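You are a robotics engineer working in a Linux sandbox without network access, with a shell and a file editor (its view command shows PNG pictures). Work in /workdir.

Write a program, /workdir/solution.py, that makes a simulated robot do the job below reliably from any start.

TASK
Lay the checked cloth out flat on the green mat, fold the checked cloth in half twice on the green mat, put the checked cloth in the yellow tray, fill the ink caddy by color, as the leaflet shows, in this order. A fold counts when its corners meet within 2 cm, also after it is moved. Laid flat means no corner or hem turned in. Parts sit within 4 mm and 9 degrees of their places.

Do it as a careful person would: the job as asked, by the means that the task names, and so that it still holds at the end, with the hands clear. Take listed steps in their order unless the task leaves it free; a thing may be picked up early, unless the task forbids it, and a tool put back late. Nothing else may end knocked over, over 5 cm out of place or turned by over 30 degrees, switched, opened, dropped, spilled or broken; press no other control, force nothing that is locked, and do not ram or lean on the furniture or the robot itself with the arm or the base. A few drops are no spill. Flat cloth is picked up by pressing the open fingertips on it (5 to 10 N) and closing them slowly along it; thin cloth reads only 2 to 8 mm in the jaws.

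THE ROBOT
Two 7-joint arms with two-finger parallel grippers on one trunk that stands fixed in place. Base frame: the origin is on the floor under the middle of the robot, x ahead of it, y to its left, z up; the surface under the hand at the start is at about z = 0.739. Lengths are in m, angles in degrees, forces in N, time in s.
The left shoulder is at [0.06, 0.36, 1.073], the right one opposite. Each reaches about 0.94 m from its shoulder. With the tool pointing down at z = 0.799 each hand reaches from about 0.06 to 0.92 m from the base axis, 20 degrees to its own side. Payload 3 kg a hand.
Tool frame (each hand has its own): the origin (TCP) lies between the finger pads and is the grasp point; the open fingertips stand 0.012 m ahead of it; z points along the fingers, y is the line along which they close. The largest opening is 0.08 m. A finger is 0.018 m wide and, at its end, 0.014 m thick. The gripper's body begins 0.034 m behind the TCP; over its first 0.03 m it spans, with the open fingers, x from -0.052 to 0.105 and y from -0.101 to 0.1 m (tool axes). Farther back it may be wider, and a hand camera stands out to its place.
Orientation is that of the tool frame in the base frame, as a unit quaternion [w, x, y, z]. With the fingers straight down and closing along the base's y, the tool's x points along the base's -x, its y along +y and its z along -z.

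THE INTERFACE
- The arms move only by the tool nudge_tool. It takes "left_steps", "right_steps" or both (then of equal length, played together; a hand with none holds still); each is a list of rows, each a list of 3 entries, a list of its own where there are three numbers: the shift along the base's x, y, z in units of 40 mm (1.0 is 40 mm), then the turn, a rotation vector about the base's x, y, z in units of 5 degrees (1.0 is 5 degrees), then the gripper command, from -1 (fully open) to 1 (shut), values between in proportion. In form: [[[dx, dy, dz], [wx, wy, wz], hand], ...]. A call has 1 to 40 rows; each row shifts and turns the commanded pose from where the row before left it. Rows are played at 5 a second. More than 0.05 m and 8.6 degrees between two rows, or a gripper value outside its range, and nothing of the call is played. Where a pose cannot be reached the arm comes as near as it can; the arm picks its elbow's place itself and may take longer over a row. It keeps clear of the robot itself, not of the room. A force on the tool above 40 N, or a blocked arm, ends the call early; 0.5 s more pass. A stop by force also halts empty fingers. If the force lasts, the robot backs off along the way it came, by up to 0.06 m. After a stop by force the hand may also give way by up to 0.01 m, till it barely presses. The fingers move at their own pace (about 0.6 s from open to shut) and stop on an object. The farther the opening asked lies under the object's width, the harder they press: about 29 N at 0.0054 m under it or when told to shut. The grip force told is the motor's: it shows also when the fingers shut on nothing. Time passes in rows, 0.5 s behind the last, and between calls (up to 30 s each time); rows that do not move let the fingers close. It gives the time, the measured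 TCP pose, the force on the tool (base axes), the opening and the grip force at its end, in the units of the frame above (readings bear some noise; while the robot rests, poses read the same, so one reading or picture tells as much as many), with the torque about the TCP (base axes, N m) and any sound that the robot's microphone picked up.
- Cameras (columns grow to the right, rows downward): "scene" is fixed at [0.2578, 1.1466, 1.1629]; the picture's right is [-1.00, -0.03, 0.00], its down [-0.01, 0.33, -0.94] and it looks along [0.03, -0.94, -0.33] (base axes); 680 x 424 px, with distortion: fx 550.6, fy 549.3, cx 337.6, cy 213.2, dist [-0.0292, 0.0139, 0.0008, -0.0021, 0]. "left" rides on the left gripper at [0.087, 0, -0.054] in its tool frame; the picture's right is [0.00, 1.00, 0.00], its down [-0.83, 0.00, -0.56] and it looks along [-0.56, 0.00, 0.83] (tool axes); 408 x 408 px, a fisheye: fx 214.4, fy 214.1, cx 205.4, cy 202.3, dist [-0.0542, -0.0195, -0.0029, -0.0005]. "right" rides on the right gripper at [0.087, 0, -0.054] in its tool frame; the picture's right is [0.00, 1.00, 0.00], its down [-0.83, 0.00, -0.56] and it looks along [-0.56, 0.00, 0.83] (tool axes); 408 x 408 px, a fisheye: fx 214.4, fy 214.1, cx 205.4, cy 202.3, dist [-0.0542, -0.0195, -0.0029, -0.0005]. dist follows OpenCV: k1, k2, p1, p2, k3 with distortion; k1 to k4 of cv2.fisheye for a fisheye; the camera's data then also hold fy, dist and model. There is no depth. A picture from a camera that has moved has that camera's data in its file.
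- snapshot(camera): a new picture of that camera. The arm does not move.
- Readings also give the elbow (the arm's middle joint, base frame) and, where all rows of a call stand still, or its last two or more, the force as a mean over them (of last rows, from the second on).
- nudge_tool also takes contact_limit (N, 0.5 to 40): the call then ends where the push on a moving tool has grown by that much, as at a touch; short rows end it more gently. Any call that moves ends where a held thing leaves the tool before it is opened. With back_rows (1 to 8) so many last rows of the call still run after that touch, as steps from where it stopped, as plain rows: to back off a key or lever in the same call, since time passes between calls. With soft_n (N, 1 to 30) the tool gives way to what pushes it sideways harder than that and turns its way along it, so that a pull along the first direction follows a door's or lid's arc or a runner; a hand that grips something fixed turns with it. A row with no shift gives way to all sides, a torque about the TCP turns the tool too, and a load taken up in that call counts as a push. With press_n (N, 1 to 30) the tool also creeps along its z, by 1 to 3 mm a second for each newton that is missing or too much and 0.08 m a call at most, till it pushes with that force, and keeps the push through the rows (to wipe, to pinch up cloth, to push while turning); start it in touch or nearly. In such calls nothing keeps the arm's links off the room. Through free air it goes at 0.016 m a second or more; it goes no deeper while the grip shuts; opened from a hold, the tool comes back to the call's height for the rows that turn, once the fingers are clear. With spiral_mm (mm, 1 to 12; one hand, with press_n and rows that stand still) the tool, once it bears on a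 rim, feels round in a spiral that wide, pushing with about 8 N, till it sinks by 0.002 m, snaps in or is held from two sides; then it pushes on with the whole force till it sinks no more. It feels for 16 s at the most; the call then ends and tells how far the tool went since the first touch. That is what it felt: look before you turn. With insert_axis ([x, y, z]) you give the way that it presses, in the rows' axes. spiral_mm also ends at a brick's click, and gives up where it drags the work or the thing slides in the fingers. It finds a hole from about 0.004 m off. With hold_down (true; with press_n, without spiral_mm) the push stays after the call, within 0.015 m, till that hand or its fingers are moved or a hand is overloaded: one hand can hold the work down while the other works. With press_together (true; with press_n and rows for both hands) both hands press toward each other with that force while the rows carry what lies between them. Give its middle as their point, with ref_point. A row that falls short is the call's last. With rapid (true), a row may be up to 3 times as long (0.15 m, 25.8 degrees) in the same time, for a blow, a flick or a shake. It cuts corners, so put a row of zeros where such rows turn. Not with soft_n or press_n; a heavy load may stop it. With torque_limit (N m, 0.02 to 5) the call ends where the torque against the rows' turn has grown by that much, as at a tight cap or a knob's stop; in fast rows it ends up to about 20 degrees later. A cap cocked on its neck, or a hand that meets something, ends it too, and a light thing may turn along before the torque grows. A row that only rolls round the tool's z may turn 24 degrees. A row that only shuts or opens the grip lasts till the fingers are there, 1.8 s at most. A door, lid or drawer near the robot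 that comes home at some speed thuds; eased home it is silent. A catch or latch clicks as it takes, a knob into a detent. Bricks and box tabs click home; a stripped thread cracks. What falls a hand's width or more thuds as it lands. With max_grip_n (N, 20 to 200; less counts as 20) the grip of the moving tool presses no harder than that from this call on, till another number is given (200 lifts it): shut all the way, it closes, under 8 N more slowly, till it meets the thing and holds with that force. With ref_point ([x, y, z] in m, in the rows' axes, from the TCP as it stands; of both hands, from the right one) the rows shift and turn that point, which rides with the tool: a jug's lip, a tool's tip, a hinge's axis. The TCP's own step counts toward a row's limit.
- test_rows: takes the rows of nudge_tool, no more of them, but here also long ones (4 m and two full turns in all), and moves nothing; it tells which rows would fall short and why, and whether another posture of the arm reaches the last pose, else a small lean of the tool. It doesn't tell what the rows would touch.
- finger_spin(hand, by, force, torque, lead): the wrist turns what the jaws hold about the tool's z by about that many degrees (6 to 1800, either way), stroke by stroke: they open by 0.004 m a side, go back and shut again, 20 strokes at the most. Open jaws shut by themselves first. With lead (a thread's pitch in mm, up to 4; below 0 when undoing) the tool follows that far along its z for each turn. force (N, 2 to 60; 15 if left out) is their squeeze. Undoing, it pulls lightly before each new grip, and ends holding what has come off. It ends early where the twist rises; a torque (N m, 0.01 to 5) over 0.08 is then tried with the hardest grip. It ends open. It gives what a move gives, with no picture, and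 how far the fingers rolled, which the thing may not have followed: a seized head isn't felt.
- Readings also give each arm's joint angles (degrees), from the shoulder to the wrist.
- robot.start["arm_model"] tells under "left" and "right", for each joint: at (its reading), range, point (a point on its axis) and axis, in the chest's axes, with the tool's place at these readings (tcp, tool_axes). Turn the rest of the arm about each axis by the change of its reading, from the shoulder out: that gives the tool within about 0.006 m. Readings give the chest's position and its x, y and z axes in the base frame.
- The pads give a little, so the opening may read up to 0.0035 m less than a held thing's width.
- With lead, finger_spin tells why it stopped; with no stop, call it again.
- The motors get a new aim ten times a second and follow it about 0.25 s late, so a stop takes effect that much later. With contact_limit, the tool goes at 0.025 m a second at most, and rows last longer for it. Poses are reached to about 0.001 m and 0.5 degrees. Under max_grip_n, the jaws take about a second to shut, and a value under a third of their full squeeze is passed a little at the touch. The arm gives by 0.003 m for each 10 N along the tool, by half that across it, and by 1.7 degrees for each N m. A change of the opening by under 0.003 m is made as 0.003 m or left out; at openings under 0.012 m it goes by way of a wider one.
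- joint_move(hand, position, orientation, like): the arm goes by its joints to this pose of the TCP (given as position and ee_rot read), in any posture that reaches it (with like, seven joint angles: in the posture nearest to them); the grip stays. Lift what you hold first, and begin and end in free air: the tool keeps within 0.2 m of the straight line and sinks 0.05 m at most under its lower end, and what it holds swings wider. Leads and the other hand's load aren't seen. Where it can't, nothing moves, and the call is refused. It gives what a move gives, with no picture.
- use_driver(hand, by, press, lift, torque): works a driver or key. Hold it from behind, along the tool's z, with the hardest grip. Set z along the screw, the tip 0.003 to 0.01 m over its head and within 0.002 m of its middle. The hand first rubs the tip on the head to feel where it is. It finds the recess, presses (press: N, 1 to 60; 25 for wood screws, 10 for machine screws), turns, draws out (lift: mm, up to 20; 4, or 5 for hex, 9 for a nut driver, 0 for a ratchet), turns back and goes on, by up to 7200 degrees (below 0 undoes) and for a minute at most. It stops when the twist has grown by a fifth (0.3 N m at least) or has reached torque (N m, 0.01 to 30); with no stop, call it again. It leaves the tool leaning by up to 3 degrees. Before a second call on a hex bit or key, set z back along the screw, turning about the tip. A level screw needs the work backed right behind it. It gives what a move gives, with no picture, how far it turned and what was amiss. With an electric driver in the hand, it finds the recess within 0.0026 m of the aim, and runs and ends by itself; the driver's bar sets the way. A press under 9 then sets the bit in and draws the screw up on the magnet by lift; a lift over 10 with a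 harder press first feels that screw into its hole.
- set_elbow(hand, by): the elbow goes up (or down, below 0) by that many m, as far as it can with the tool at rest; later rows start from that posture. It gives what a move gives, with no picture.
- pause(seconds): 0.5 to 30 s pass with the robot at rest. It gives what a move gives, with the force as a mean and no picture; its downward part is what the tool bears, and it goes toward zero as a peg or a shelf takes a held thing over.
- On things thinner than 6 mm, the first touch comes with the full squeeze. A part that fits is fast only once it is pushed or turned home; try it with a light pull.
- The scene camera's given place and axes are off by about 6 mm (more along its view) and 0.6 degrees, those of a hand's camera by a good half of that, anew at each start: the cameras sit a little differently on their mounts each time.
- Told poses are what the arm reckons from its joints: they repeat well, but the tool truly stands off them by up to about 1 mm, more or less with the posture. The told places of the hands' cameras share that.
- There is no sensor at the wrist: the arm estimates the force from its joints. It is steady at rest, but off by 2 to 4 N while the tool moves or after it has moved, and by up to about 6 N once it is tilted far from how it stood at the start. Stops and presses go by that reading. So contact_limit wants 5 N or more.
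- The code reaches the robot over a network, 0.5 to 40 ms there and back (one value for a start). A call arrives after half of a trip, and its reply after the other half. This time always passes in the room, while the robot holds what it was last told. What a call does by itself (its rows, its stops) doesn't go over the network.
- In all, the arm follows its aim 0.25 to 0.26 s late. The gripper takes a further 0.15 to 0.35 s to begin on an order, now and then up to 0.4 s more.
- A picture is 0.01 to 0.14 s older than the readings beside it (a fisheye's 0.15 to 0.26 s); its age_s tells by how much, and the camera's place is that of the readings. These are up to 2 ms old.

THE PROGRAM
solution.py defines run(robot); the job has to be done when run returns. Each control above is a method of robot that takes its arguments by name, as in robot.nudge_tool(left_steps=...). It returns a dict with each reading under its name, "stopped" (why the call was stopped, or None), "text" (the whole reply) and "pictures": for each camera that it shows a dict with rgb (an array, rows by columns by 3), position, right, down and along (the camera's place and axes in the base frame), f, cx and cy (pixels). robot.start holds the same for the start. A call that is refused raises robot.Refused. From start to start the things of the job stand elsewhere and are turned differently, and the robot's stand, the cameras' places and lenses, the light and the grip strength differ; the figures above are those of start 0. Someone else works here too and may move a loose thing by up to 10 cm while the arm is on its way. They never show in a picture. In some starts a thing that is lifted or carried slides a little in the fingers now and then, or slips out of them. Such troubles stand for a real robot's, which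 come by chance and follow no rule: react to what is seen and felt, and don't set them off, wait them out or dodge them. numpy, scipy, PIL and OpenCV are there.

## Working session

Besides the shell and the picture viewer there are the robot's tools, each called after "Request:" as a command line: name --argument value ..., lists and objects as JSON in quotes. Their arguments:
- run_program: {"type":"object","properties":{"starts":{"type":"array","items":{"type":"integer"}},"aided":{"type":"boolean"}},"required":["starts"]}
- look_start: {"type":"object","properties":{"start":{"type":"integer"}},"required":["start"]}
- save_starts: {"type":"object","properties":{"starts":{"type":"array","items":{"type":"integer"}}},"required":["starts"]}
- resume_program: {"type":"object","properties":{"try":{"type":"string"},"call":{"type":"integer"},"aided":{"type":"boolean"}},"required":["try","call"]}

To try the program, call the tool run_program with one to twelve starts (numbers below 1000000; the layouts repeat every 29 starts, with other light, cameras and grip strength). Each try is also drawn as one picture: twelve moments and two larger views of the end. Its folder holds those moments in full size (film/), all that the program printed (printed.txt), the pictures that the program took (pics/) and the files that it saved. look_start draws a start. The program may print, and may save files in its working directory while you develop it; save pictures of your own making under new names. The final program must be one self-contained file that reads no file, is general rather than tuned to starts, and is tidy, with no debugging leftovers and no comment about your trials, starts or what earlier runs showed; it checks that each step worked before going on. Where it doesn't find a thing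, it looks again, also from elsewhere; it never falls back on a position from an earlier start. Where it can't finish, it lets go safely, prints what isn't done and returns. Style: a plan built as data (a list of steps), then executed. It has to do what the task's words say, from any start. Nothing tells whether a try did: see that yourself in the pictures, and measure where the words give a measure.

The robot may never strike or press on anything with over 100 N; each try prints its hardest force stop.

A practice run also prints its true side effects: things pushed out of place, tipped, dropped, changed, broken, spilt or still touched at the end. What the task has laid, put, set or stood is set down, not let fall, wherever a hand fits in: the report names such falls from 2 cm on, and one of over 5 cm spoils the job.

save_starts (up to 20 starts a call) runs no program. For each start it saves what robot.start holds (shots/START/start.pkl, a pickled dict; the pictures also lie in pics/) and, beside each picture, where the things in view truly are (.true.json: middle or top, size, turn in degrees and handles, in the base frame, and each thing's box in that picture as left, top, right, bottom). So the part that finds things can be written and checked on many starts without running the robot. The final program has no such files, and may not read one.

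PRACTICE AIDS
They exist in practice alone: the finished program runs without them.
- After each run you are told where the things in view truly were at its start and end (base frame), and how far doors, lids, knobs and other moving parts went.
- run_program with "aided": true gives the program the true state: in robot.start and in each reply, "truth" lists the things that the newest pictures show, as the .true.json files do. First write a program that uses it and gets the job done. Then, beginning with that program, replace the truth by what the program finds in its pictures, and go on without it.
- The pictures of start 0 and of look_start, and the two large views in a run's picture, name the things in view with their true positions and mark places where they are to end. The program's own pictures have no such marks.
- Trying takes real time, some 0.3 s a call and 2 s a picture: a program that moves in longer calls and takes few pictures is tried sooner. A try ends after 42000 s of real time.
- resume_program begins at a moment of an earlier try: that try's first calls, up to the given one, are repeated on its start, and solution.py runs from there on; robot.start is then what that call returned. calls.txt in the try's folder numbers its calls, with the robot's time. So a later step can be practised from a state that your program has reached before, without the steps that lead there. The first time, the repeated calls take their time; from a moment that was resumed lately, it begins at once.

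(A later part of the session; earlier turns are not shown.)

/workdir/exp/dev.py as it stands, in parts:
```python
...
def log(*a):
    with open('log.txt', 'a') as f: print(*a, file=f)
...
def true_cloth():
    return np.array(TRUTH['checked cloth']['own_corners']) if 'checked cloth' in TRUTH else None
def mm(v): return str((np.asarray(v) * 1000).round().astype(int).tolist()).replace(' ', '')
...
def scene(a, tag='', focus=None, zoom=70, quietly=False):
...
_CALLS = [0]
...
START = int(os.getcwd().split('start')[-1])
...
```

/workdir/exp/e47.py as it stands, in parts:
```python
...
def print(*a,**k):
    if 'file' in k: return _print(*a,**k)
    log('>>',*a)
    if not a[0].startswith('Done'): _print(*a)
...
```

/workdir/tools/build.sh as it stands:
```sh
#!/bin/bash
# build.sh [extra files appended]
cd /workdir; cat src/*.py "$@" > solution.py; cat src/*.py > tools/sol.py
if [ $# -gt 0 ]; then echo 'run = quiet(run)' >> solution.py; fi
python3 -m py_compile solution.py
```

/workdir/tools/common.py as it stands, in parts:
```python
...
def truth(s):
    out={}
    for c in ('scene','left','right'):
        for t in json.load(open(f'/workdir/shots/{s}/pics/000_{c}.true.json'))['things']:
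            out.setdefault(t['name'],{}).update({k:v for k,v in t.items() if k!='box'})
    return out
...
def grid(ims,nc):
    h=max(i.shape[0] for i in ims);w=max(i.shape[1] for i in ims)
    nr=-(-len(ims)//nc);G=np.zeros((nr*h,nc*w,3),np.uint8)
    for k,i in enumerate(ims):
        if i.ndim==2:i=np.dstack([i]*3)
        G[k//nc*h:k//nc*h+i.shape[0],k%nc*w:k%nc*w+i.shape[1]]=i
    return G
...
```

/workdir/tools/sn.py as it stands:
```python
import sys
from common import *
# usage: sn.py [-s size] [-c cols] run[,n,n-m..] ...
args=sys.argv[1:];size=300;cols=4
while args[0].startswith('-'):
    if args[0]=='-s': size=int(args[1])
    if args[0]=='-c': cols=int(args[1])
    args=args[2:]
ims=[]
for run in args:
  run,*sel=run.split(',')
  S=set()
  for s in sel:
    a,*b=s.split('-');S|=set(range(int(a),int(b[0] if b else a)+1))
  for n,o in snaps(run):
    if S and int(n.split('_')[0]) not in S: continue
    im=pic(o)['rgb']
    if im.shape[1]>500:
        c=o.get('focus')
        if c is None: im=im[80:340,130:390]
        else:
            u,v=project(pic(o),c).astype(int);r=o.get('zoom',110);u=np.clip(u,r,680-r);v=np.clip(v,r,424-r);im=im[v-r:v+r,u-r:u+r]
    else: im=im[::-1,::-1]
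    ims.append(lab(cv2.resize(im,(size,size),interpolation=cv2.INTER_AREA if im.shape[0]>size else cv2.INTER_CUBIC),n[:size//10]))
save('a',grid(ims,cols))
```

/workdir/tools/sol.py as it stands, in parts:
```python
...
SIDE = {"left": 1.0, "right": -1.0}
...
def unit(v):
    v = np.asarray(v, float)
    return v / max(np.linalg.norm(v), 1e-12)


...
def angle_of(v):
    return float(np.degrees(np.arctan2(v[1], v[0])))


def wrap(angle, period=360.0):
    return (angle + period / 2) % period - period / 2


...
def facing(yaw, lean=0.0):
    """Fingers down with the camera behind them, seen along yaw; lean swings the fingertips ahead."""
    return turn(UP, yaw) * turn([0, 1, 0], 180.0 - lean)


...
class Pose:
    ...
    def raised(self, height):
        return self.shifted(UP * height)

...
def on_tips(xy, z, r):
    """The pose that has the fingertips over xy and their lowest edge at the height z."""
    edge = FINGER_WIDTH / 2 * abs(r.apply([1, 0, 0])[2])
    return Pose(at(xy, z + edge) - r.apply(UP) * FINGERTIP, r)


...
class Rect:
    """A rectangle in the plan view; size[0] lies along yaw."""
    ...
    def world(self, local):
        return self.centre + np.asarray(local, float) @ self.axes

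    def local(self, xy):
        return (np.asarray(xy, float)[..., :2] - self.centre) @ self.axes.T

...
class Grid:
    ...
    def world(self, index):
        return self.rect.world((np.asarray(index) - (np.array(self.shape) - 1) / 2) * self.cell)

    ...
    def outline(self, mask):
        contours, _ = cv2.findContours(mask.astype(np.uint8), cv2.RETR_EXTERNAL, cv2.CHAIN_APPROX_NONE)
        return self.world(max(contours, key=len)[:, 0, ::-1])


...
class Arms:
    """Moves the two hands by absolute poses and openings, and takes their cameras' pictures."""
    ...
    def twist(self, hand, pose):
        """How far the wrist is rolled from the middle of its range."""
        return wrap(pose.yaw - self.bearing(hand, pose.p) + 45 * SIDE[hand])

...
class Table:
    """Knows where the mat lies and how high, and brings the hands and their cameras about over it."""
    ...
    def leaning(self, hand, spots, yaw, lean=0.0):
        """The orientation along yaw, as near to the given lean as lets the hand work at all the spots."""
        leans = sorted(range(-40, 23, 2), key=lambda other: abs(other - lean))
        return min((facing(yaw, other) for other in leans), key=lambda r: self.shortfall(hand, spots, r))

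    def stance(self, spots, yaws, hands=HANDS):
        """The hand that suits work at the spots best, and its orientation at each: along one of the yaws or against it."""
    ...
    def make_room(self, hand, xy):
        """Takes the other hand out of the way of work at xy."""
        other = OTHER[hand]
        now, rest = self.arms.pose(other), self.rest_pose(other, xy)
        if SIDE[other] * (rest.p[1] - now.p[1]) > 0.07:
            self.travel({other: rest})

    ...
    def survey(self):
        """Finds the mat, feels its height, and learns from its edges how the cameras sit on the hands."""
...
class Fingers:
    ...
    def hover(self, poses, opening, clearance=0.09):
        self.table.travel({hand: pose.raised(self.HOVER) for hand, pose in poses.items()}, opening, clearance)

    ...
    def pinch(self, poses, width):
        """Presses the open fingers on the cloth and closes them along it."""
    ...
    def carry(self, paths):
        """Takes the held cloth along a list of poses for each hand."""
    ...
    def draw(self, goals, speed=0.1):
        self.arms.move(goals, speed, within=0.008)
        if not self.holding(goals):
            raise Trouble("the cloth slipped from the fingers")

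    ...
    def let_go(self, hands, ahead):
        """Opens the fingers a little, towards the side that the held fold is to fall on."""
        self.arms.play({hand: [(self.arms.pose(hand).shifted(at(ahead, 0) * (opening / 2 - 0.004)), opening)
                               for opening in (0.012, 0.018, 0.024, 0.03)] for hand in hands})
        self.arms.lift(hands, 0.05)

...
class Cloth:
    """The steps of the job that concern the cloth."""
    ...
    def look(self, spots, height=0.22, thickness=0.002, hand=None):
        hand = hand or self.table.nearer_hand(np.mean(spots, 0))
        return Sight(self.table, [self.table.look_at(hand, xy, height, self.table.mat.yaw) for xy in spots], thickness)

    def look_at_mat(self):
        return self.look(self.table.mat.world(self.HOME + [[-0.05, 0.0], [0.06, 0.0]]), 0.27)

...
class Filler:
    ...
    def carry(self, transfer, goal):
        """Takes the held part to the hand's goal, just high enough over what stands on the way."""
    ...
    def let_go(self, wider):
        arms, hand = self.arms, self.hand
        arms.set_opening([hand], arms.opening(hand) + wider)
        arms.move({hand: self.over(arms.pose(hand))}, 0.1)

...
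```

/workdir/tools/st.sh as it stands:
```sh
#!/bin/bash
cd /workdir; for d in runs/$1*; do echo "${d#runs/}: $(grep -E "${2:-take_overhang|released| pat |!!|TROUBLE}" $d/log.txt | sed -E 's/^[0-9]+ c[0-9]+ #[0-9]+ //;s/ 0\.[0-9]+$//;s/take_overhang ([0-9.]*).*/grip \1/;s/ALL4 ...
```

Request:
run_program --starts '[1,3,8,10,13,21]' --aided true

```text
start 1: the program ran to its end; ended at 554 s after 355 calls; force stops 0; side effects: none; picture: runs/093_start1/film.png
truly, at the start (base frame, m): checked cloth middle [0.368, 0.483, 0.728], its own corners [[0.255, 0.632, 0.669], [0.271, 0.331, 0.674], [0.52, 0.344, 0.736], [0.498, 0.645, 0.734]], 88% lying open; green mat top [0.493, 0.154, 0.735], turned -87.0 degrees; yellow tray top [0.636, 0.489, 0.737], turned -98.0 degrees; pink ink cube middle [0.346, -0.169, 0.744], turned 147.0 degrees; pink dauber middle [0.404, -0.158, 0.759], turned 121.0 degrees; pink ink refill middle [0.467, -0.12, 0.763], turned -83.0 degrees; yellow ink cube middle [0.329, -0.251, 0.744], turned -7.0 degrees; yellow dauber middle [0.39, -0.102, 0.759], turned -155.0 degrees; yellow ink refill middle [0.459, -0.168, 0.763], turned -171.0 degrees; blue ink cube middle [0.455, -0.219, 0.744], turned 49.0 degrees; blue dauber middle [0.397, -0.262, 0.759], turned -72.0 degrees; blue ink refill middle [0.464, -0.279, 0.763], turned -136.0 degrees; yellow tray middle [0.636, 0.489, 0.747], turned -98.0 degrees; oak ink caddy middle [0.605, -0.166, 0.744], turned -87.0 degrees; folded blue baby t-shirt middle [0.462, 0.747, 0.762]
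truly, at the end (base frame, m): checked cloth middle [0.635, 0.492, 0.745], its own corners [[0.561, 0.433, 0.738], [0.55, 0.451, 0.742], [0.557, 0.434, 0.742], [0.564, 0.438, 0.74]], 23% lying open; green mat top [0.493, 0.154, 0.735], turned -87.0 degrees; yellow tray top [0.636, 0.489, 0.737], turned -98.0 degrees; pink ink cube middle [0.552, -0.115, 0.757], turned -177.0 degrees; pink dauber middle [0.605, -0.112, 0.772], turned 152.0 degrees; pink ink refill middle [0.655, -0.11, 0.776], turned -143.0 degrees; yellow ink cube middle [0.554, -0.169, 0.757], turned -177.0 degrees; yellow dauber middle [0.609, -0.166, 0.772], turned -110.0 degrees; yellow ink refill middle [0.658, -0.164, 0.776], turned -111.0 degrees; blue ink cube middle [0.557, -0.223, 0.757], turned 3.0 degrees; blue dauber middle [0.611, -0.221, 0.772], turned -72.0 degrees; blue ink refill middle [0.661, -0.218, 0.776], turned 179.0 degrees; folded blue baby t-shirt middle [0.462, 0.747, 0.762]; folded blue baby t-shirt middle [0.457, 0.741, 0.743]; oak ink caddy middle [0.605, -0.166, 0.744], turned -87.0 degrees; yellow tray middle [0.636, 0.489, 0.747], turned -98.0 degrees

start 3: the program ran to its end; ended at 578 s after 366 calls; force stops 0; side effects: none; picture: runs/093_start3/film.png
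truly, at the start (base frame, m): checked cloth middle [0.618, 0.273, 0.731], its own corners [[0.529, 0.449, 0.682], [0.5, 0.151, 0.663], [0.731, 0.099, 0.741], [0.784, 0.397, 0.738]], 86% lying open; green mat top [0.689, -0.094, 0.739], turned -97.0 degrees; yellow tray top [0.88, 0.222, 0.741], turned -109.0 degrees; pink ink cube middle [0.485, -0.4, 0.747], turned -158.0 degrees; pink dauber middle [0.611, -0.484, 0.763], turned 113.0 degrees; pink ink refill middle [0.617, -0.405, 0.767], turned 163.0 degrees; yellow ink cube middle [0.472, -0.463, 0.747], turned 125.0 degrees; yellow dauber middle [0.621, -0.361, 0.763], turned 176.0 degrees; yellow ink refill middle [0.545, -0.464, 0.767], turned 87.0 degrees; blue ink cube middle [0.533, -0.348, 0.747], turned -96.0 degrees; blue dauber middle [0.569, -0.409, 0.763], turned -173.0 degrees; blue ink refill middle [0.641, -0.309, 0.767], turned 3.0 degrees; yellow tray middle [0.88, 0.222, 0.751], turned -109.0 degrees; oak ink caddy middle [0.749, -0.428, 0.748], turned -97.0 degrees
truly, at the end (base frame, m): checked cloth middle [0.877, 0.229, 0.749], its own corners [[0.789, 0.191, 0.742], [0.783, 0.202, 0.748], [0.788, 0.185, 0.747], [0.793, 0.197, 0.744]], 25% lying open; green mat top [0.689, -0.094, 0.739], turned -97.0 degrees; yellow tray top [0.88, 0.222, 0.741], turned -109.0 degrees; pink ink cube middle [0.704, -0.369, 0.76], turned -97.0 degrees; pink dauber middle [0.759, -0.374, 0.776], turned 113.0 degrees; pink ink refill middle [0.808, -0.381, 0.78], turned 103.0 degrees; yellow ink cube middle [0.698, -0.421, 0.76], turned 83.0 degrees; yellow dauber middle [0.752, -0.427, 0.776], turned 131.0 degrees; yellow ink refill middle [0.802, -0.434, 0.78], turned 57.0 degrees; blue ink cube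 middle [0.692, -0.475, 0.76], turned -96.0 degrees; blue dauber middle [0.747, -0.482, 0.776], turned -174.0 degrees; blue ink refill middle [0.795, -0.487, 0.78], turned 63.0 degrees

start 8: the program ran to its end; ended at 1077 s after 745 calls; force stops 0; side effects: none; picture: runs/093_start8/film.png
truly, at the start (base frame, m): checked cloth middle [0.363, 0.378, 0.737], its own corners [[0.259, 0.538, 0.681], [0.272, 0.236, 0.667], [0.502, 0.226, 0.747], [0.503, 0.529, 0.745]], 84% lying open; green mat top [0.494, 0.043, 0.746], turned -88.0 degrees; yellow tray top [0.642, 0.406, 0.748], turned -98.0 degrees; pink ink cube middle [0.347, -0.26, 0.755], turned -90.0 degrees; pink dauber middle [0.471, -0.352, 0.77], turned -20.0 degrees; pink ink refill middle [0.468, -0.221, 0.774], turned -158.0 degrees; yellow ink cube middle [0.337, -0.377, 0.755], turned -72.0 degrees; yellow dauber middle [0.403, -0.217, 0.77], turned -149.0 degrees; yellow ink refill middle [0.386, -0.36, 0.774], turned -98.0 degrees; blue ink cube middle [0.346, -0.193, 0.755], turned -11.0 degrees; blue dauber middle [0.47, -0.271, 0.77], turned -74.0 degrees; blue ink refill middle [0.56, -0.392, 0.774], turned -82.0 degrees; oak ink caddy middle [0.603, -0.278, 0.755], turned -88.0 degrees; ink caddy leaflet middle [0.85, -0.051, 0.877], turned -99.0 degrees; yellow tray middle [0.642, 0.406, 0.758], turned -98.0 degrees
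truly, at the end (base frame, m): checked cloth middle [0.642, 0.407, 0.755], its own corners [[0.56, 0.342, 0.749], [0.564, 0.356, 0.758], [0.566, 0.344, 0.755], [0.567, 0.344, 0.751]], 26% lying open; green mat top [0.494, 0.043, 0.746], turned -88.0 degrees; yellow tray top [0.642, 0.406, 0.748], turned -98.0 degrees; pink ink cube middle [0.347, -0.26, 0.755], turned -90.0 degrees; pink dauber middle [0.471, -0.352, 0.77], turned -20.0 degrees; pink ink refill middle [0.655, -0.223, 0.787], turned -113.0 degrees; yellow ink cube middle [0.337, -0.377, 0.755], turned -72.0 degrees; yellow dauber middle [0.403, -0.217, 0.77], turned -149.0 degrees; yellow ink refill middle [0.711, -0.235, 0.755], turned 26.0 degrees; blue ink cube middle [0.346, -0.193, 0.755], turned -11.0 degrees; blue dauber middle [0.47, -0.271, 0.77], turned -74.0 degrees; blue ink refill middle [0.658, -0.33, 0.787], turned -157.0 degrees; oak ink caddy middle [0.603, -0.278, 0.755], turned -88.0 degrees; yellow tray middle [0.642, 0.406, 0.758], turned -98.0 degrees; folded blue baby t-shirt middle [0.467, 0.636, 0.773]; folded blue baby t-shirt middle [0.462, 0.63, 0.754]
Trouble: the yellow refill is not in the fingers
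Trouble: the fingers find no way to the yellow refill
Trouble: the fingers find no way to the yellow refill
Trouble: the fingers find no way to the yellow refill
Trouble: the fingers find no way to the yellow refill
Trouble: the fingers find no way to the yellow refill
Trouble: the fingers find no way to the yellow refill
Trouble: the fingers find no way to the yellow refill
Trouble: the fingers find no way to the yellow refill
Trouble: the fingers find no way to the yellow refill
Not done: fill the ink caddy by colour
Not done: take the hands clear

start 10: the program ran to its end; ended at 554 s after 345 calls; force stops 0; side effects: none; picture: runs/093_start10/film.png
truly, at the start (base frame, m): checked cloth middle [0.359, 0.494, 0.74], its own corners [[0.254, 0.656, 0.688], [0.271, 0.356, 0.664], [0.497, 0.34, 0.751], [0.5, 0.643, 0.749]], 84% lying open; green mat top [0.503, 0.151, 0.75], turned -86.0 degrees; yellow tray top [0.648, 0.495, 0.752], turned -95.0 degrees; pink ink cube middle [0.348, -0.173, 0.758], turned 76.0 degrees; pink dauber middle [0.486, -0.238, 0.774], turned -99.0 degrees; pink ink refill middle [0.493, -0.184, 0.778], turned -78.0 degrees; yellow ink cube middle [0.368, -0.25, 0.758], turned -133.0 degrees; yellow dauber middle [0.421, -0.089, 0.774], turned 131.0 degrees; yellow ink refill middle [0.409, -0.186, 0.778], turned -143.0 degrees; blue ink cube middle [0.36, -0.088, 0.758], turned -47.0 degrees; blue dauber middle [0.486, -0.133, 0.774], turned -53.0 degrees; blue ink refill middle [0.404, -0.142, 0.778], turned -93.0 degrees; oak ink caddy middle [0.623, -0.166, 0.759], turned -86.0 degrees; ink caddy leaflet middle [0.842, 0.033, 0.881], turned -80.0 degrees; yellow tray middle [0.648, 0.495, 0.762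], turned -95.0 degrees
truly, at the end (base frame, m): checked cloth middle [0.654, 0.502, 0.757], its own corners [[0.579, 0.438, 0.753], [0.574, 0.439, 0.76], [0.58, 0.431, 0.759], [0.591, 0.439, 0.755]], 28% lying open; green mat top [0.503, 0.151, 0.75], turned -86.0 degrees; yellow tray top [0.648, 0.495, 0.752], turned -95.0 degrees; pink ink cube middle [0.568, -0.115, 0.771], turned 94.0 degrees; pink dauber middle [0.623, -0.112, 0.787], turned -98.0 degrees; pink ink refill middle [0.672, -0.108, 0.791], turned 147.0 degrees; yellow ink cube middle [0.572, -0.169, 0.771], turned 94.0 degrees; yellow dauber middle [0.628, -0.166, 0.787], turned 177.0 degrees; yellow ink refill middle [0.678, -0.161, 0.791], turned -144.0 degrees; blue ink cube middle [0.577, -0.224, 0.771], turned -86.0 degrees; blue dauber middle [0.632, -0.22, 0.787], turned -53.0 degrees; blue ink refill middle [0.68, -0.215, 0.791], turned -13.0 degrees; folded blue baby t-shirt middle [0.456, 0.744, 0.777]; folded blue baby t-shirt middle [0.451, 0.737, 0.757]; oak ink caddy middle [0.623, -0.166, 0.759], turned -86.0 degrees; yellow tray middle [0.648, 0.495, 0.762], turned -95.0 degrees

start 13: the program ran to its end; ended at 589 s after 381 calls; force stops 0; side effects: none; picture: runs/093_start13/film.png
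truly, at the start (base frame, m): checked cloth middle [0.529, 0.363, 0.742], its own corners [[0.438, 0.513, 0.67], [0.405, 0.214, 0.702], [0.671, 0.213, 0.748], [0.668, 0.512, 0.758]], 88% lying open; green mat top [0.602, 0.009, 0.749], turned -96.0 degrees; yellow tray top [0.83, 0.32, 0.751], turned -108.0 degrees; pink ink cube middle [0.415, -0.305, 0.758], turned -96.0 degrees; pink dauber middle [0.543, -0.331, 0.773], turned 84.0 degrees; pink ink refill middle [0.441, -0.215, 0.777], turned 162.0 degrees; yellow ink cube middle [0.399, -0.374, 0.758], turned -85.0 degrees; yellow dauber middle [0.48, -0.275, 0.773], turned -88.0 degrees; yellow ink refill middle [0.526, -0.389, 0.777], turned -98.0 degrees; blue ink cube middle [0.549, -0.235, 0.758], turned -131.0 degrees; blue dauber middle [0.466, -0.35, 0.773], turned 99.0 degrees; blue ink refill middle [0.542, -0.285, 0.777], turned -94.0 degrees; oak ink caddy middle [0.664, -0.325, 0.758], turned -96.0 degrees; ink caddy leaflet middle [0.946, -0.108, 0.88], turned -110.0 degrees; yellow tray middle [0.83, 0.32, 0.761], turned -108.0 degrees; folded blue baby t-shirt middle [0.663, 0.6, 0.776]
truly, at the end (base frame, m): checked cloth middle [0.829, 0.323, 0.758], its own corners [[0.741, 0.281, 0.752], [0.74, 0.282, 0.759], [0.741, 0.276, 0.756], [0.749, 0.281, 0.754]], 26% lying open; green mat top [0.602, 0.009, 0.749], turned -96.0 degrees; yellow tray top [0.83, 0.32, 0.751], turned -108.0 degrees; pink ink cube middle [0.617, -0.267, 0.771], turned -97.0 degrees; pink dauber middle [0.673, -0.273, 0.786], turned 84.0 degrees; pink ink refill middle [0.721, -0.278, 0.79], turned -153.0 degrees; yellow ink cube middle [0.613, -0.32, 0.771], turned -96.0 degrees; yellow dauber middle [0.667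, -0.326, 0.786], turned -43.0 degrees; yellow ink refill middle [0.716, -0.331, 0.79], turned -128.0 degrees; blue ink cube middle [0.605, -0.375, 0.771], turned -97.0 degrees; blue dauber middle [0.661, -0.379, 0.786], turned 99.0 degrees; blue ink refill middle [0.709, -0.386, 0.79], turned -33.0 degrees; oak ink caddy middle [0.662, -0.326, 0.758], turned -96.0 degrees; folded blue baby t-shirt middle [0.663, 0.6, 0.776]; folded blue baby t-shirt middle [0.657, 0.595, 0.757]

start 21: the program ran to its end; ended at 668 s after 436 calls; force stops 0; side effects: none; picture: runs/093_start21/film.png
truly, at the start (base frame, m): checked cloth middle [0.543, 0.29, 0.733], its own corners [[0.421, 0.447, 0.688], [0.453, 0.148, 0.663], [0.688, 0.141, 0.741], [0.682, 0.444, 0.739]], 86% lying open; green mat top [0.689, -0.038, 0.74], turned -84.0 degrees; yellow tray top [0.803, 0.347, 0.742], turned -79.0 degrees; pink ink cube middle [0.617, -0.372, 0.749], turned 69.0 degrees; pink dauber middle [0.617, -0.454, 0.764], turned -104.0 degrees; pink ink refill middle [0.689, -0.276, 0.768], turned 115.0 degrees; yellow ink cube middle [0.558, -0.44, 0.749], turned 121.0 degrees; yellow dauber middle [0.616, -0.315, 0.764], turned -88.0 degrees; yellow ink refill middle [0.688, -0.375, 0.768], turned -133.0 degrees; blue ink cube middle [0.547, -0.345, 0.749], turned 36.0 degrees; blue dauber middle [0.618, -0.265, 0.764], turned 33.0 degrees; blue ink refill middle [0.699, -0.437, 0.768], turned -38.0 degrees; oak ink caddy middle [0.817, -0.351, 0.749], turned -84.0 degrees
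truly, at the end (base frame, m): checked cloth middle [0.803, 0.362, 0.749], its own corners [[0.754, 0.276, 0.743], [0.748, 0.278, 0.75], [0.758, 0.269, 0.749], [0.76, 0.281, 0.745]], 27% lying open; green mat top [0.689, -0.038, 0.74], turned -84.0 degrees; yellow tray top [0.803, 0.347, 0.742], turned -79.0 degrees; pink ink cube middle [0.764, -0.297, 0.762], turned 94.0 degrees; pink dauber middle [0.82, -0.294, 0.777], turned -103.0 degrees; pink ink refill middle [0.869, -0.291, 0.781], turned -158.0 degrees; yellow ink cube middle [0.766, -0.35, 0.762], turned 93.0 degrees; yellow dauber middle [0.822, -0.349, 0.777], turned -44.0 degrees; yellow ink refill middle [0.871, -0.345, 0.781], turned 90.0 degrees; blue ink cube middle [0.769, -0.405, 0.762], turned 3.0 degrees; blue dauber middle [0.825, -0.401, 0.777], turned 6.0 degrees; blue ink refill middle [0.875, -0.399, 0.781], turned -127.0 degrees; folded blue baby t-shirt middle [0.625, 0.554, 0.767]; folded blue baby t-shirt middle [0.62, 0.547, 0.748]
Trouble: the blue dauber is not in the fingers
Trouble: the yellow cube is not in the fingers
```

```bash
cd /workdir; tools/st.sh 093; grep -A22 'Done: put' runs/093_start8/log.txt | cut -c1-170; cd tools; python3 sn.py -s 400 -c 4 093_start8,$(ls ../runs/093_start8 | grep -E 'confirm_loose|insert|note_seated' | cut -c5-7 | sed 's/^0*//' | tail -5 | paste -sd,),76-80
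```

```text
093_start1: released HALF (9,3,-2 -4,-5,-1) top 16|pat HALF (9,3,-2 -3,-4,-1) top 11|grip 2.7|rel 15 top 24|pat 15 (12,9,0 4,9,-6 7,0,-8) top 23|grip 4.2|rel 18 top 31|pat 21 (9,-16,0 16,-11,-2 13,-16,-4) top 26|   !! 446.1 fill.move.insert the right tool went since the first touch
093_start10: released HALF (7,3,-2 -3,-1,-1) top 18|pat HALF (10,2,-2 -1,-2,-1) top 13|grip 2.8|rel 12 top 30|pat 16 (10,6,-1 0,15,-6 1,4,-8) top 21|grip 5.6|rel 18 top 25|pat 18 (7,-7,-1 17,1,-5 5,-1,-7) top 25
093_start13: released HALF (9,3,-2 -4,-3,-2) top 17|pat HALF (9,3,-2 -1,-3,-2) top 12|grip 2.6|rel 11 top 23|pat 9 (3,2,-3 -3,6,-5 0,-3,-7) top 17|grip 4.4|rel 11 top 27|pat 10 (3,-5,-3 9,2,-5 1,-1,-7) top 25|   !! 529.5 fill.move.insert the right tool went since the first touch|   !! 573.3 fill.move.insert the right tool went since the first touch
093_start21: released HALF (7,4,-2 -2,-1,-2) top 16|pat HALF (9,4,-2 1,0,-2) top 13|grip 2.6|rel 19 top 26|pat 18 (12,12,-2 -3,8,-6 2,-1,-8) top 24|grip 4.3|rel 14 top 25|pat 13 (8,-11,-1 12,1,-5 6,-3,-7) top 22|   !! 469.9 fill.move.insert the right tool went since the first touch|   !! 485.7 travel.move.glide stopped in row 11 (right hand): the held|   !! 609.3 travel.move.glide stopped in row 9 (right hand): the held 
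093_start3: released HALF (8,3,-2 -3,-2,-1) top 16|pat HALF (10,3,-2 -2,-2,-1) top 12|grip 2.6|rel 16 top 29|pat 16 (12,12,-1 0,8,-5 4,-1,-7) top 26|grip 4.3|rel 17 top 30|pat 18 (10,-14,-1 11,-1,-4 9,-8,-6) top 31|   !! 515.4 fill.move.insert the right tool went since the first touch|   !! 542.0 fill.move.insert the right tool went since the first touch
093_start8: released HALF (6,4,-2 -3,-1,-1) top 18|pat HALF (8,6,-2 3,2,-1) top 12|grip 2.5|rel 14 top 33|pat 17 (10,6,-2 8,7,-6 15,-2,-8) top 24|grip 4.3|rel 17 top 26|pat 17 (4,-12,-3 5,-11,-7 -2,-14,-9) top 25|   !! 468.8 travel.move.glide stopped in row 12 (right hand): the held
>> Done: put the cloth in the tray
332 c195 caddy [100,-325] 0.49
mount [-1.5  0.8  0.6 -0.2 -1.   2.6]
362 c211 caddy [99,-326] 0.48
404 c239 #71 parts [0,-1,0] [0,-2,0] [0,-2,0] [-1,-1,0] [-1,0,0] [-1,0,0] [-2,-1,-1] [-2,-2,-1] [-2,1,-1]
421 c241 #72 pink refill True [2,0,0] 0.78 0.58 yaw -42 lean 0
    seated pink refill True [2,0] 0.48 cad 0.45
440 c254 #75 blue refill True [1,1,0] 0.58 0.67 yaw 78 lean -0
    seated blue refill True [1,0] 0.57 cad 0.50
459 c267 #78 yellow refill True [1,0,0] 0.78 0.68 yaw 3 lean -7
   !! 468.8 travel.move.glide stopped in row 12 (right hand): the held thing left the tool; the commanded pose is now the measured one
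>> Trouble: the yellow refill is not in the fingers
473 c277 caddy [98,-325] 0.48
    seated pink refill True [2,-1] 0.46 cad 0.48
    seated blue refill True [1,0] 0.63 cad 0.48
480 c285 caddy [99,-325] 0.48
    seated pink refill True [2,0] 0.50 cad 0.48
    seated blue refill True [1,0] 0.63 cad 0.48
528 c329 #103 parts [1,-1,1] tilt 88/90 [0,-1,0] [-1,-1,0] [0,-1,0] [-1,-2,-1] [-2,-2,-1] [-1,0,-1]
>> Trouble: the fingers find no way to the yellow refill
538 c331 caddy [99,-326] 0.47
    seated pink refill True [1,1] 0.53 cad 0.47
    seated blue refill True [0,1] 0.62 cad 0.47
```

View /workdir/v/a.png

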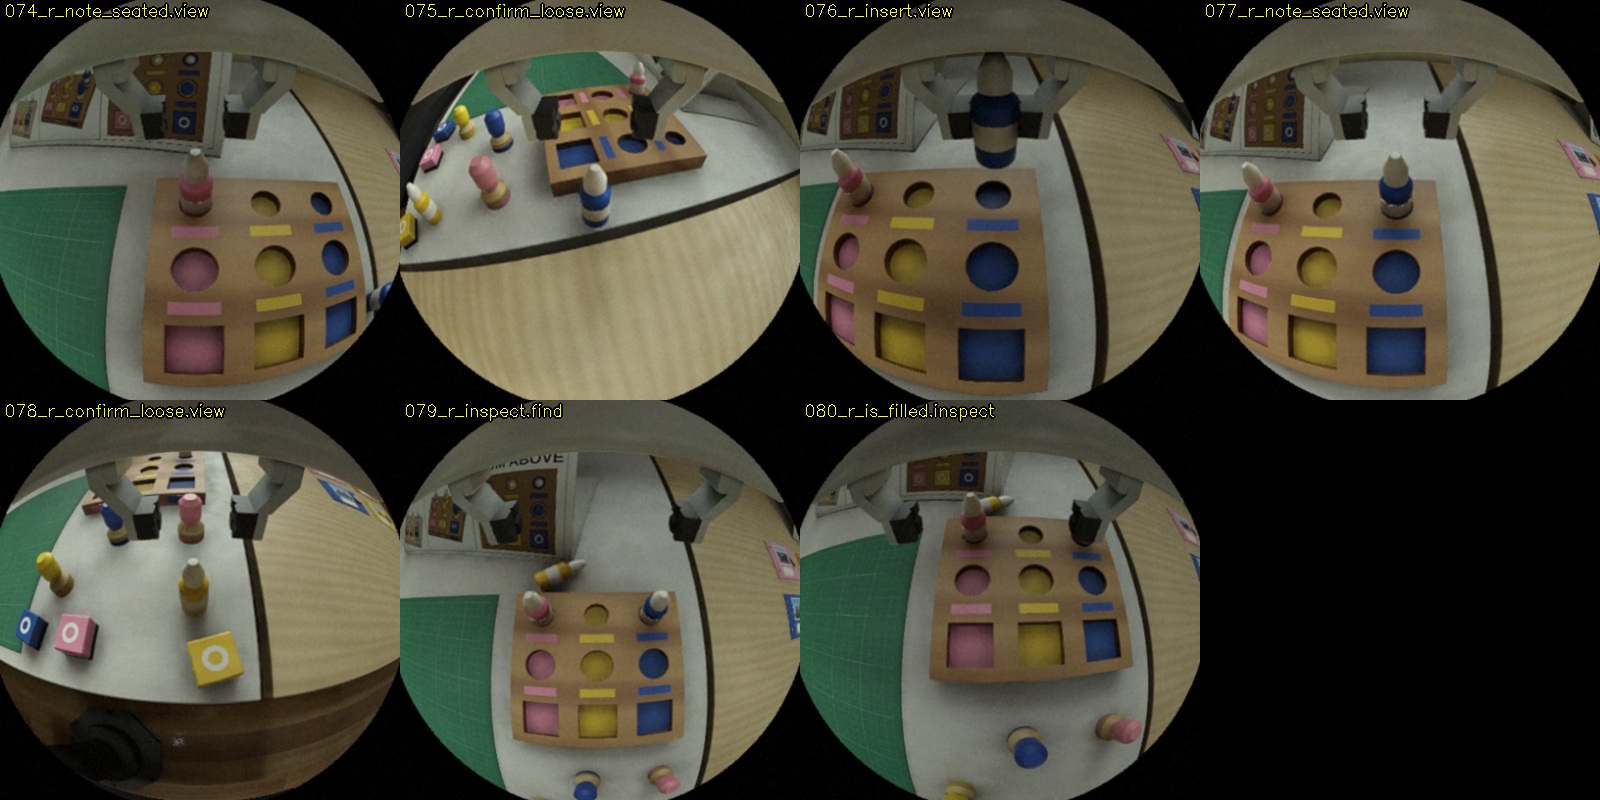

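```bash
cd /workdir && ls runs | grep -E '_start(4|15|20|33|44|49|62|73|78|91|102|107)$' | paste -sd' '; cd tools; python3 - <<'E'
from common import *
for s in (4,33,62,91,15,44,73,102,20,49,78,107):
    t=truth(s);m=t['green mat'];c=t['checked cloth']
    import sol
    R=sol.Rect(np.array(m['top'][:2]),0,sol.wrap(m['yaw'],90))
    print(s,m['top'],(R.local(c['centre'])*1000).round(),(np.c_[R.local(c['own_corners']),np.array(c['own_corners'])[:,2]-m['top'][2]]*1000).round().astype(int).tolist(),c['lies_open'],round(c['top_z']-m['top'][2],3),'tray',(R.local(t['yellow tray']['top'])*1000).round() if 'yellow tray' in t else None)
E
ls ../runs/036_start4
```

```text
003_start20 023_start20 036_start15 036_start20 036_start4 062_start20
4 [0.61, -0.038, 0.744] [-111.  337.] [[-125, 457, -1], [-164, 261, 1], [-38, 360, -1], [-119, 386, 8]] 0.25 0.069 tray [161. 338.]
33 [0.61, -0.038, 0.744] [-111.  337.] [[-125, 457, -1], [-164, 261, 1], [-38, 360, -1], [-119, 386, 8]] 0.25 0.069 tray [161. 338.]
62 [0.61, -0.038, 0.744] [-111.  337.] [[-125, 457, -1], [-164, 261, 1], [-38, 360, -1], [-119, 386, 8]] 0.25 0.069 tray [161. 338.]
91 [0.61, -0.038, 0.744] [-111.  337.] [[-125, 457, -1], [-164, 261, 1], [-38, 360, -1], [-119, 386, 8]] 0.25 0.069 tray [161. 338.]
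15 [0.688, -0.1, 0.749] [-120.  310.] [[-131, 441, 1], [-153, 241, 0], [-24, 310, -2], [-84, 369, -2]] 0.26 0.057 tray [159. 329.]
44 [0.688, -0.1, 0.749] [-120.  310.] [[-131, 441, 1], [-153, 241, 0], [-24, 309, -2], [-84, 369, -2]] 0.26 0.057 tray [159. 329.]
73 [0.688, -0.1, 0.749] [-120.  310.] [[-131, 441, 1], [-153, 241, 0], [-24, 309, -2], [-84, 369, -2]] 0.26 0.057 tray [159. 329.]
102 [0.688, -0.1, 0.749] [-120.  310.] [[-131, 441, 1], [-153, 241, 0], [-24, 310, -2], [-84, 369, -2]] 0.26 0.057 tray [159. 329.]
20 [0.472, -0.456, 0.747] [-85. 315.] [[-87, 374, 2], [-95, 329, -1], [-62, 276, 0], [-36, 363, -1]] 0.22 0.088 tray [147. 349.]
49 [0.472, -0.456, 0.747] [-85. 315.] [[-87, 374, 2], [-95, 329, -1], [-62, 276, 0], [-36, 363, -1]] 0.22 0.088 tray [147. 350.]
78 [0.472, -0.456, 0.747] [-85. 315.] [[-87, 374, 2], [-95, 329, -1], [-62, 276, 0], [-36, 363, -1]] 0.22 0.088 tray [147. 350.]
107 [0.472, -0.456, 0.747] [-85. 315.] [[-87, 374, 2], [-95, 329, -1], [-62, 276, 0], [-36, 363, -1]] 0.22 0.088 tray [147. 349.]
calls.txt
film
film.png
log.txt
moves.txt
pics
printed.txt
snap001_l_survey.find_mat.pkl
snap002_r_survey.find_mat.pkl
snap003_l__sv.survey.pkl
snap004_l__sv.survey.pkl
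snap005_l__sv.survey.pkl
snap006_l__sv.survey.pkl
snap007_r__sv.survey.pkl
snap008_r__sv.survey.pkl
snap009_r__sv.survey.pkl
snap010_r__sv.survey.pkl
snap011_s_start.pkl
snap012_l_.pkl
snap013_l_.pkl
snap014_s_lift.pkl
snap015_s_hang.pkl
snap016_s_shaken.pkl
snap017_s_down.pkl
snap018_l_.pkl
snap019_s_done.pkl
solution.py
```

```bash
cd /workdir/tools; python3 sn.py -s 300 -c 6 036_start4,12-16,18 036_start15,12-16,18 036_start20,12-16,18; grep -v ^survey ../runs/036_start4/log.txt | cut -c1-200; tail -32 ../runs/036_start4/solution.py
```

```text
  #11 start [[430, 400, 743], [415, 201, 745], [528, 315, 743], [445, 331, 752]] top 0.813 open 0.25
CHECKPOINT 45.0
0.0024
  #14 lift [[389, 374, 743], [419, 204, 745], [563, 309, 754], [472, 304, 772]] top 0.876 open 0.27
  #15 hang [[558, 157, 938], [559, 91, 887], [696, 125, 989], [610, 137, 1011]] top 1.112 open 0.22
  #16 shaken [[561, 139, 935], [547, 96, 880], [691, 122, 980], [612, 137, 1005]] top 1.11 open 0.2
  #17 down [[552, 71, 748], [543, 103, 745], [716, -19, 775], [603, 8, 761]] top 0.795 open 0.29
  #19 done [[550, 77, 748], [540, 109, 745], [717, -13, 779], [602, 16, 758]] top 0.794 open 0.3
    a.lift([h],hover)
def rub(t,h,xy,d,yaw=0,w=0.0,f=5,hover=0.03,height=None):
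    a=t.arms;P=Pose(at(xy,t.mat_z+FINGERTIP),facing(yaw))
    t.travel({h:P.raised(hover)},w,clearance=0.04)
    a.glide({h:P.raised(0.008)},0.06)
    n=max(2,int(np.linalg.norm(d)/0.003))
    if height is None:
        a.touch_down(h,P.raised(-0.008),5);p=a.pose(h)
        a.play({h:[(p,w)]*2+[(p.shifted(at(d,0)*i/n),w) for i in range(1,n+1)]},press_n=f)
    else:
        a.move({h:P.raised(height)},0.02);p=P.raised(height)
        a.play({h:[(p.shifted(at(d,0)*i/n),w) for i in range(1,n+1)]})
    log('rub',d,f,height,p.p,a.pose(h).p,a.state[h+'_contact_force'])
    a.lift([h],hover)
def run(robot):
    a,t=setup(robot);h='left'
    scene(a,'start');c=np.array(TRUTH['checked cloth']['centre'])
    t.look_at(h,c[:2],0.24)
    log('CHECKPOINT',a.state['clock'])
    top=TRUTH['checked cloth']['top_z']
    P=Pose(at(c,t.z+FINGERTIP+0.008),facing(a.bearing(h,c)))
    t.travel({h:P},0.05,clearance=0.13)
    a.set_opening([h],0);log(a.opening(h));a.picture(h)
    a.lift([h],0.1);scene(a,'lift')
    m=t.mat
    a.move({h:t.within_reach(h,Pose(at(m.world([0,0.15]),t.z+0.36),facing(a.bearing(h,m.centre))))});scene(a,'hang',zoom=110)
    p=a.pose(h)
    a.play({h:[(p.raised(z),0) for z in (0.06,0.06,-0.03,-0.03)*2+(0,)]},rapid=True);scene(a,'shaken',zoom=110)
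    a.move({h:Pose(at(m.world([0,0.25]),t.z+0.25),facing(0))})
    a.move({h:t.within_reach(h,Pose(at(m.world([0,-0.05]),t.z+0.025),facing(0)))},0.1);scene(a,'down')
    a.set_opening([h],0.06);a.lift([h],0.1);t.look_at(h,m.centre,0.26);scene(a,'done')
run = quiet(run)
```

View /workdir/v/a.png

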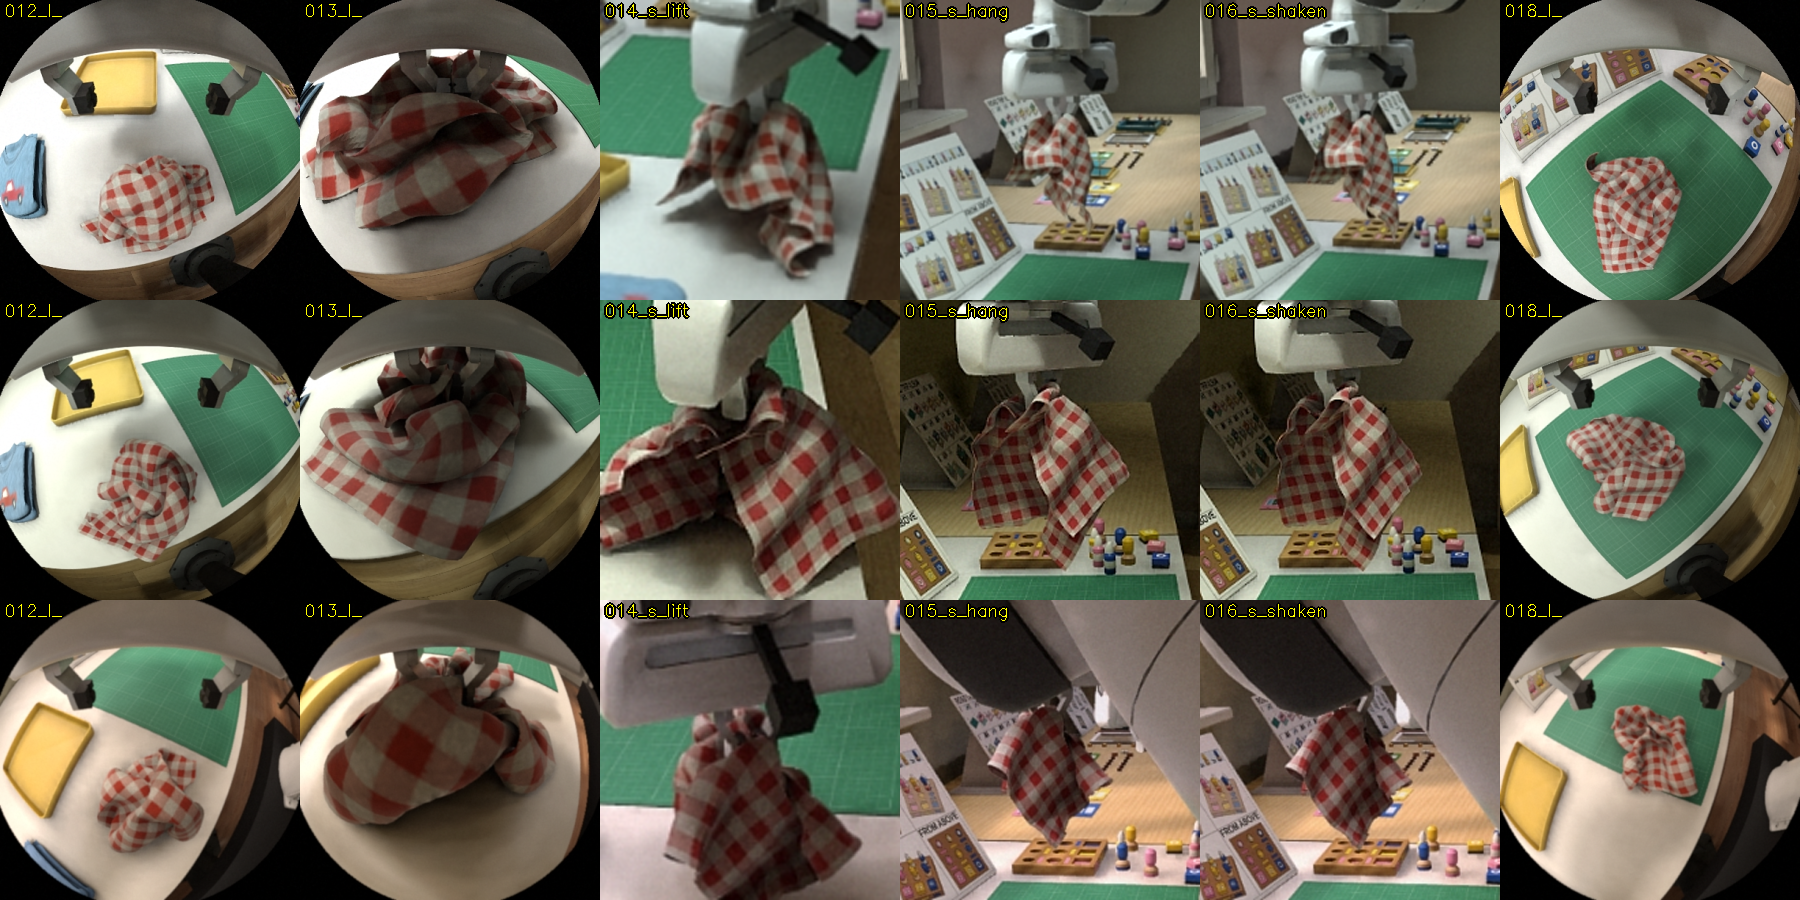

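```bash
cd /workdir && cat > exp/devh.py <<'E'
def loc(t):
    c=true_cloth();return mm(np.c_[t.mat.local(c),c[:,2]-t.mat_z])
def hrep(t,tag):
    scene(t.arms,tag,zoom=130,quietly=True);log('%.0f'%t.arms.state['clock'],'c%d'%_CALLS[0],'#%d'%_N[0],tag,loc(t),TRUTH['checked cloth']['lies_open'])
def tip_round(c,sight,hand,k,W=0.03,IN=0.033):
    t=c.table;a=t.arms;f=c.fingers;mat=t.mat
    d=np.linalg.norm(sight.outline-sight.middle,axis=1)
    if c.last is not None: d=np.linalg.norm(sight.outline-c.last,axis=1)
    tip=sight.outline[d.argmax()]
    near=sight.grid.xy[sight.mask&(np.linalg.norm(sight.grid.xy-tip,axis=-1)<0.05)]
    inward=unit(near.mean(0)-tip);spot=tip+IN*inward
    hand,(r,)=t.stance([spot],[angle_of(inward)+90],[hand])
    t.make_room(hand,spot);t.make_room(hand,mat.world([0,-0.15*SIDE[hand]]))
    p={hand:on_tips(spot,t.mat_z,r)}
    f.hover(p,W,0.14);f.pinch(p,W)
    f.draw({hand:p[hand].raised(0.15)})
    start=mat.world([-0.16,0.19*SIDE[hand]]);end=mat.world([0.12,-0.14*SIDE[hand]])
    yaw=angle_of(end-start)+90
    yaw=min((yaw,yaw+180),key=lambda y:abs(a.twist(hand,on_tips(mat.centre,t.z,facing(y)))))
    r=t.leaning(hand,[end],yaw)
    f.draw({hand:on_tips(start,t.mat_z+0.42,r)},0.15)
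    hrep(t,'hang')
    f.carry({hand:[on_tips(start+(end-start)*s,t.mat_z+np.interp(s,[0,0.9,1],[0.41,0.06,0.012]),r) for s in np.linspace(0,1,30)]})
    f.let_go([hand],unit(end-start))
    c.last=end
    hrep(t,'laid')
E
cat > exp/e48.py <<'E'
def run(robot):
    a=Arms(robot);t=Table(a);t.survey();t.edge=-0.2045;c=Cloth(t);c.last=None
    s=c.look([t.mat.world([-0.08,0.33])],0.3)
    for k in range(3):
        tip_round(c,s,'left' if START!=20 else 'right',k)
        s=c.look_at_mat()
E
tools/build.sh exp/dev.py exp/devh.py exp/e48.py
```

```text
(no output)
```

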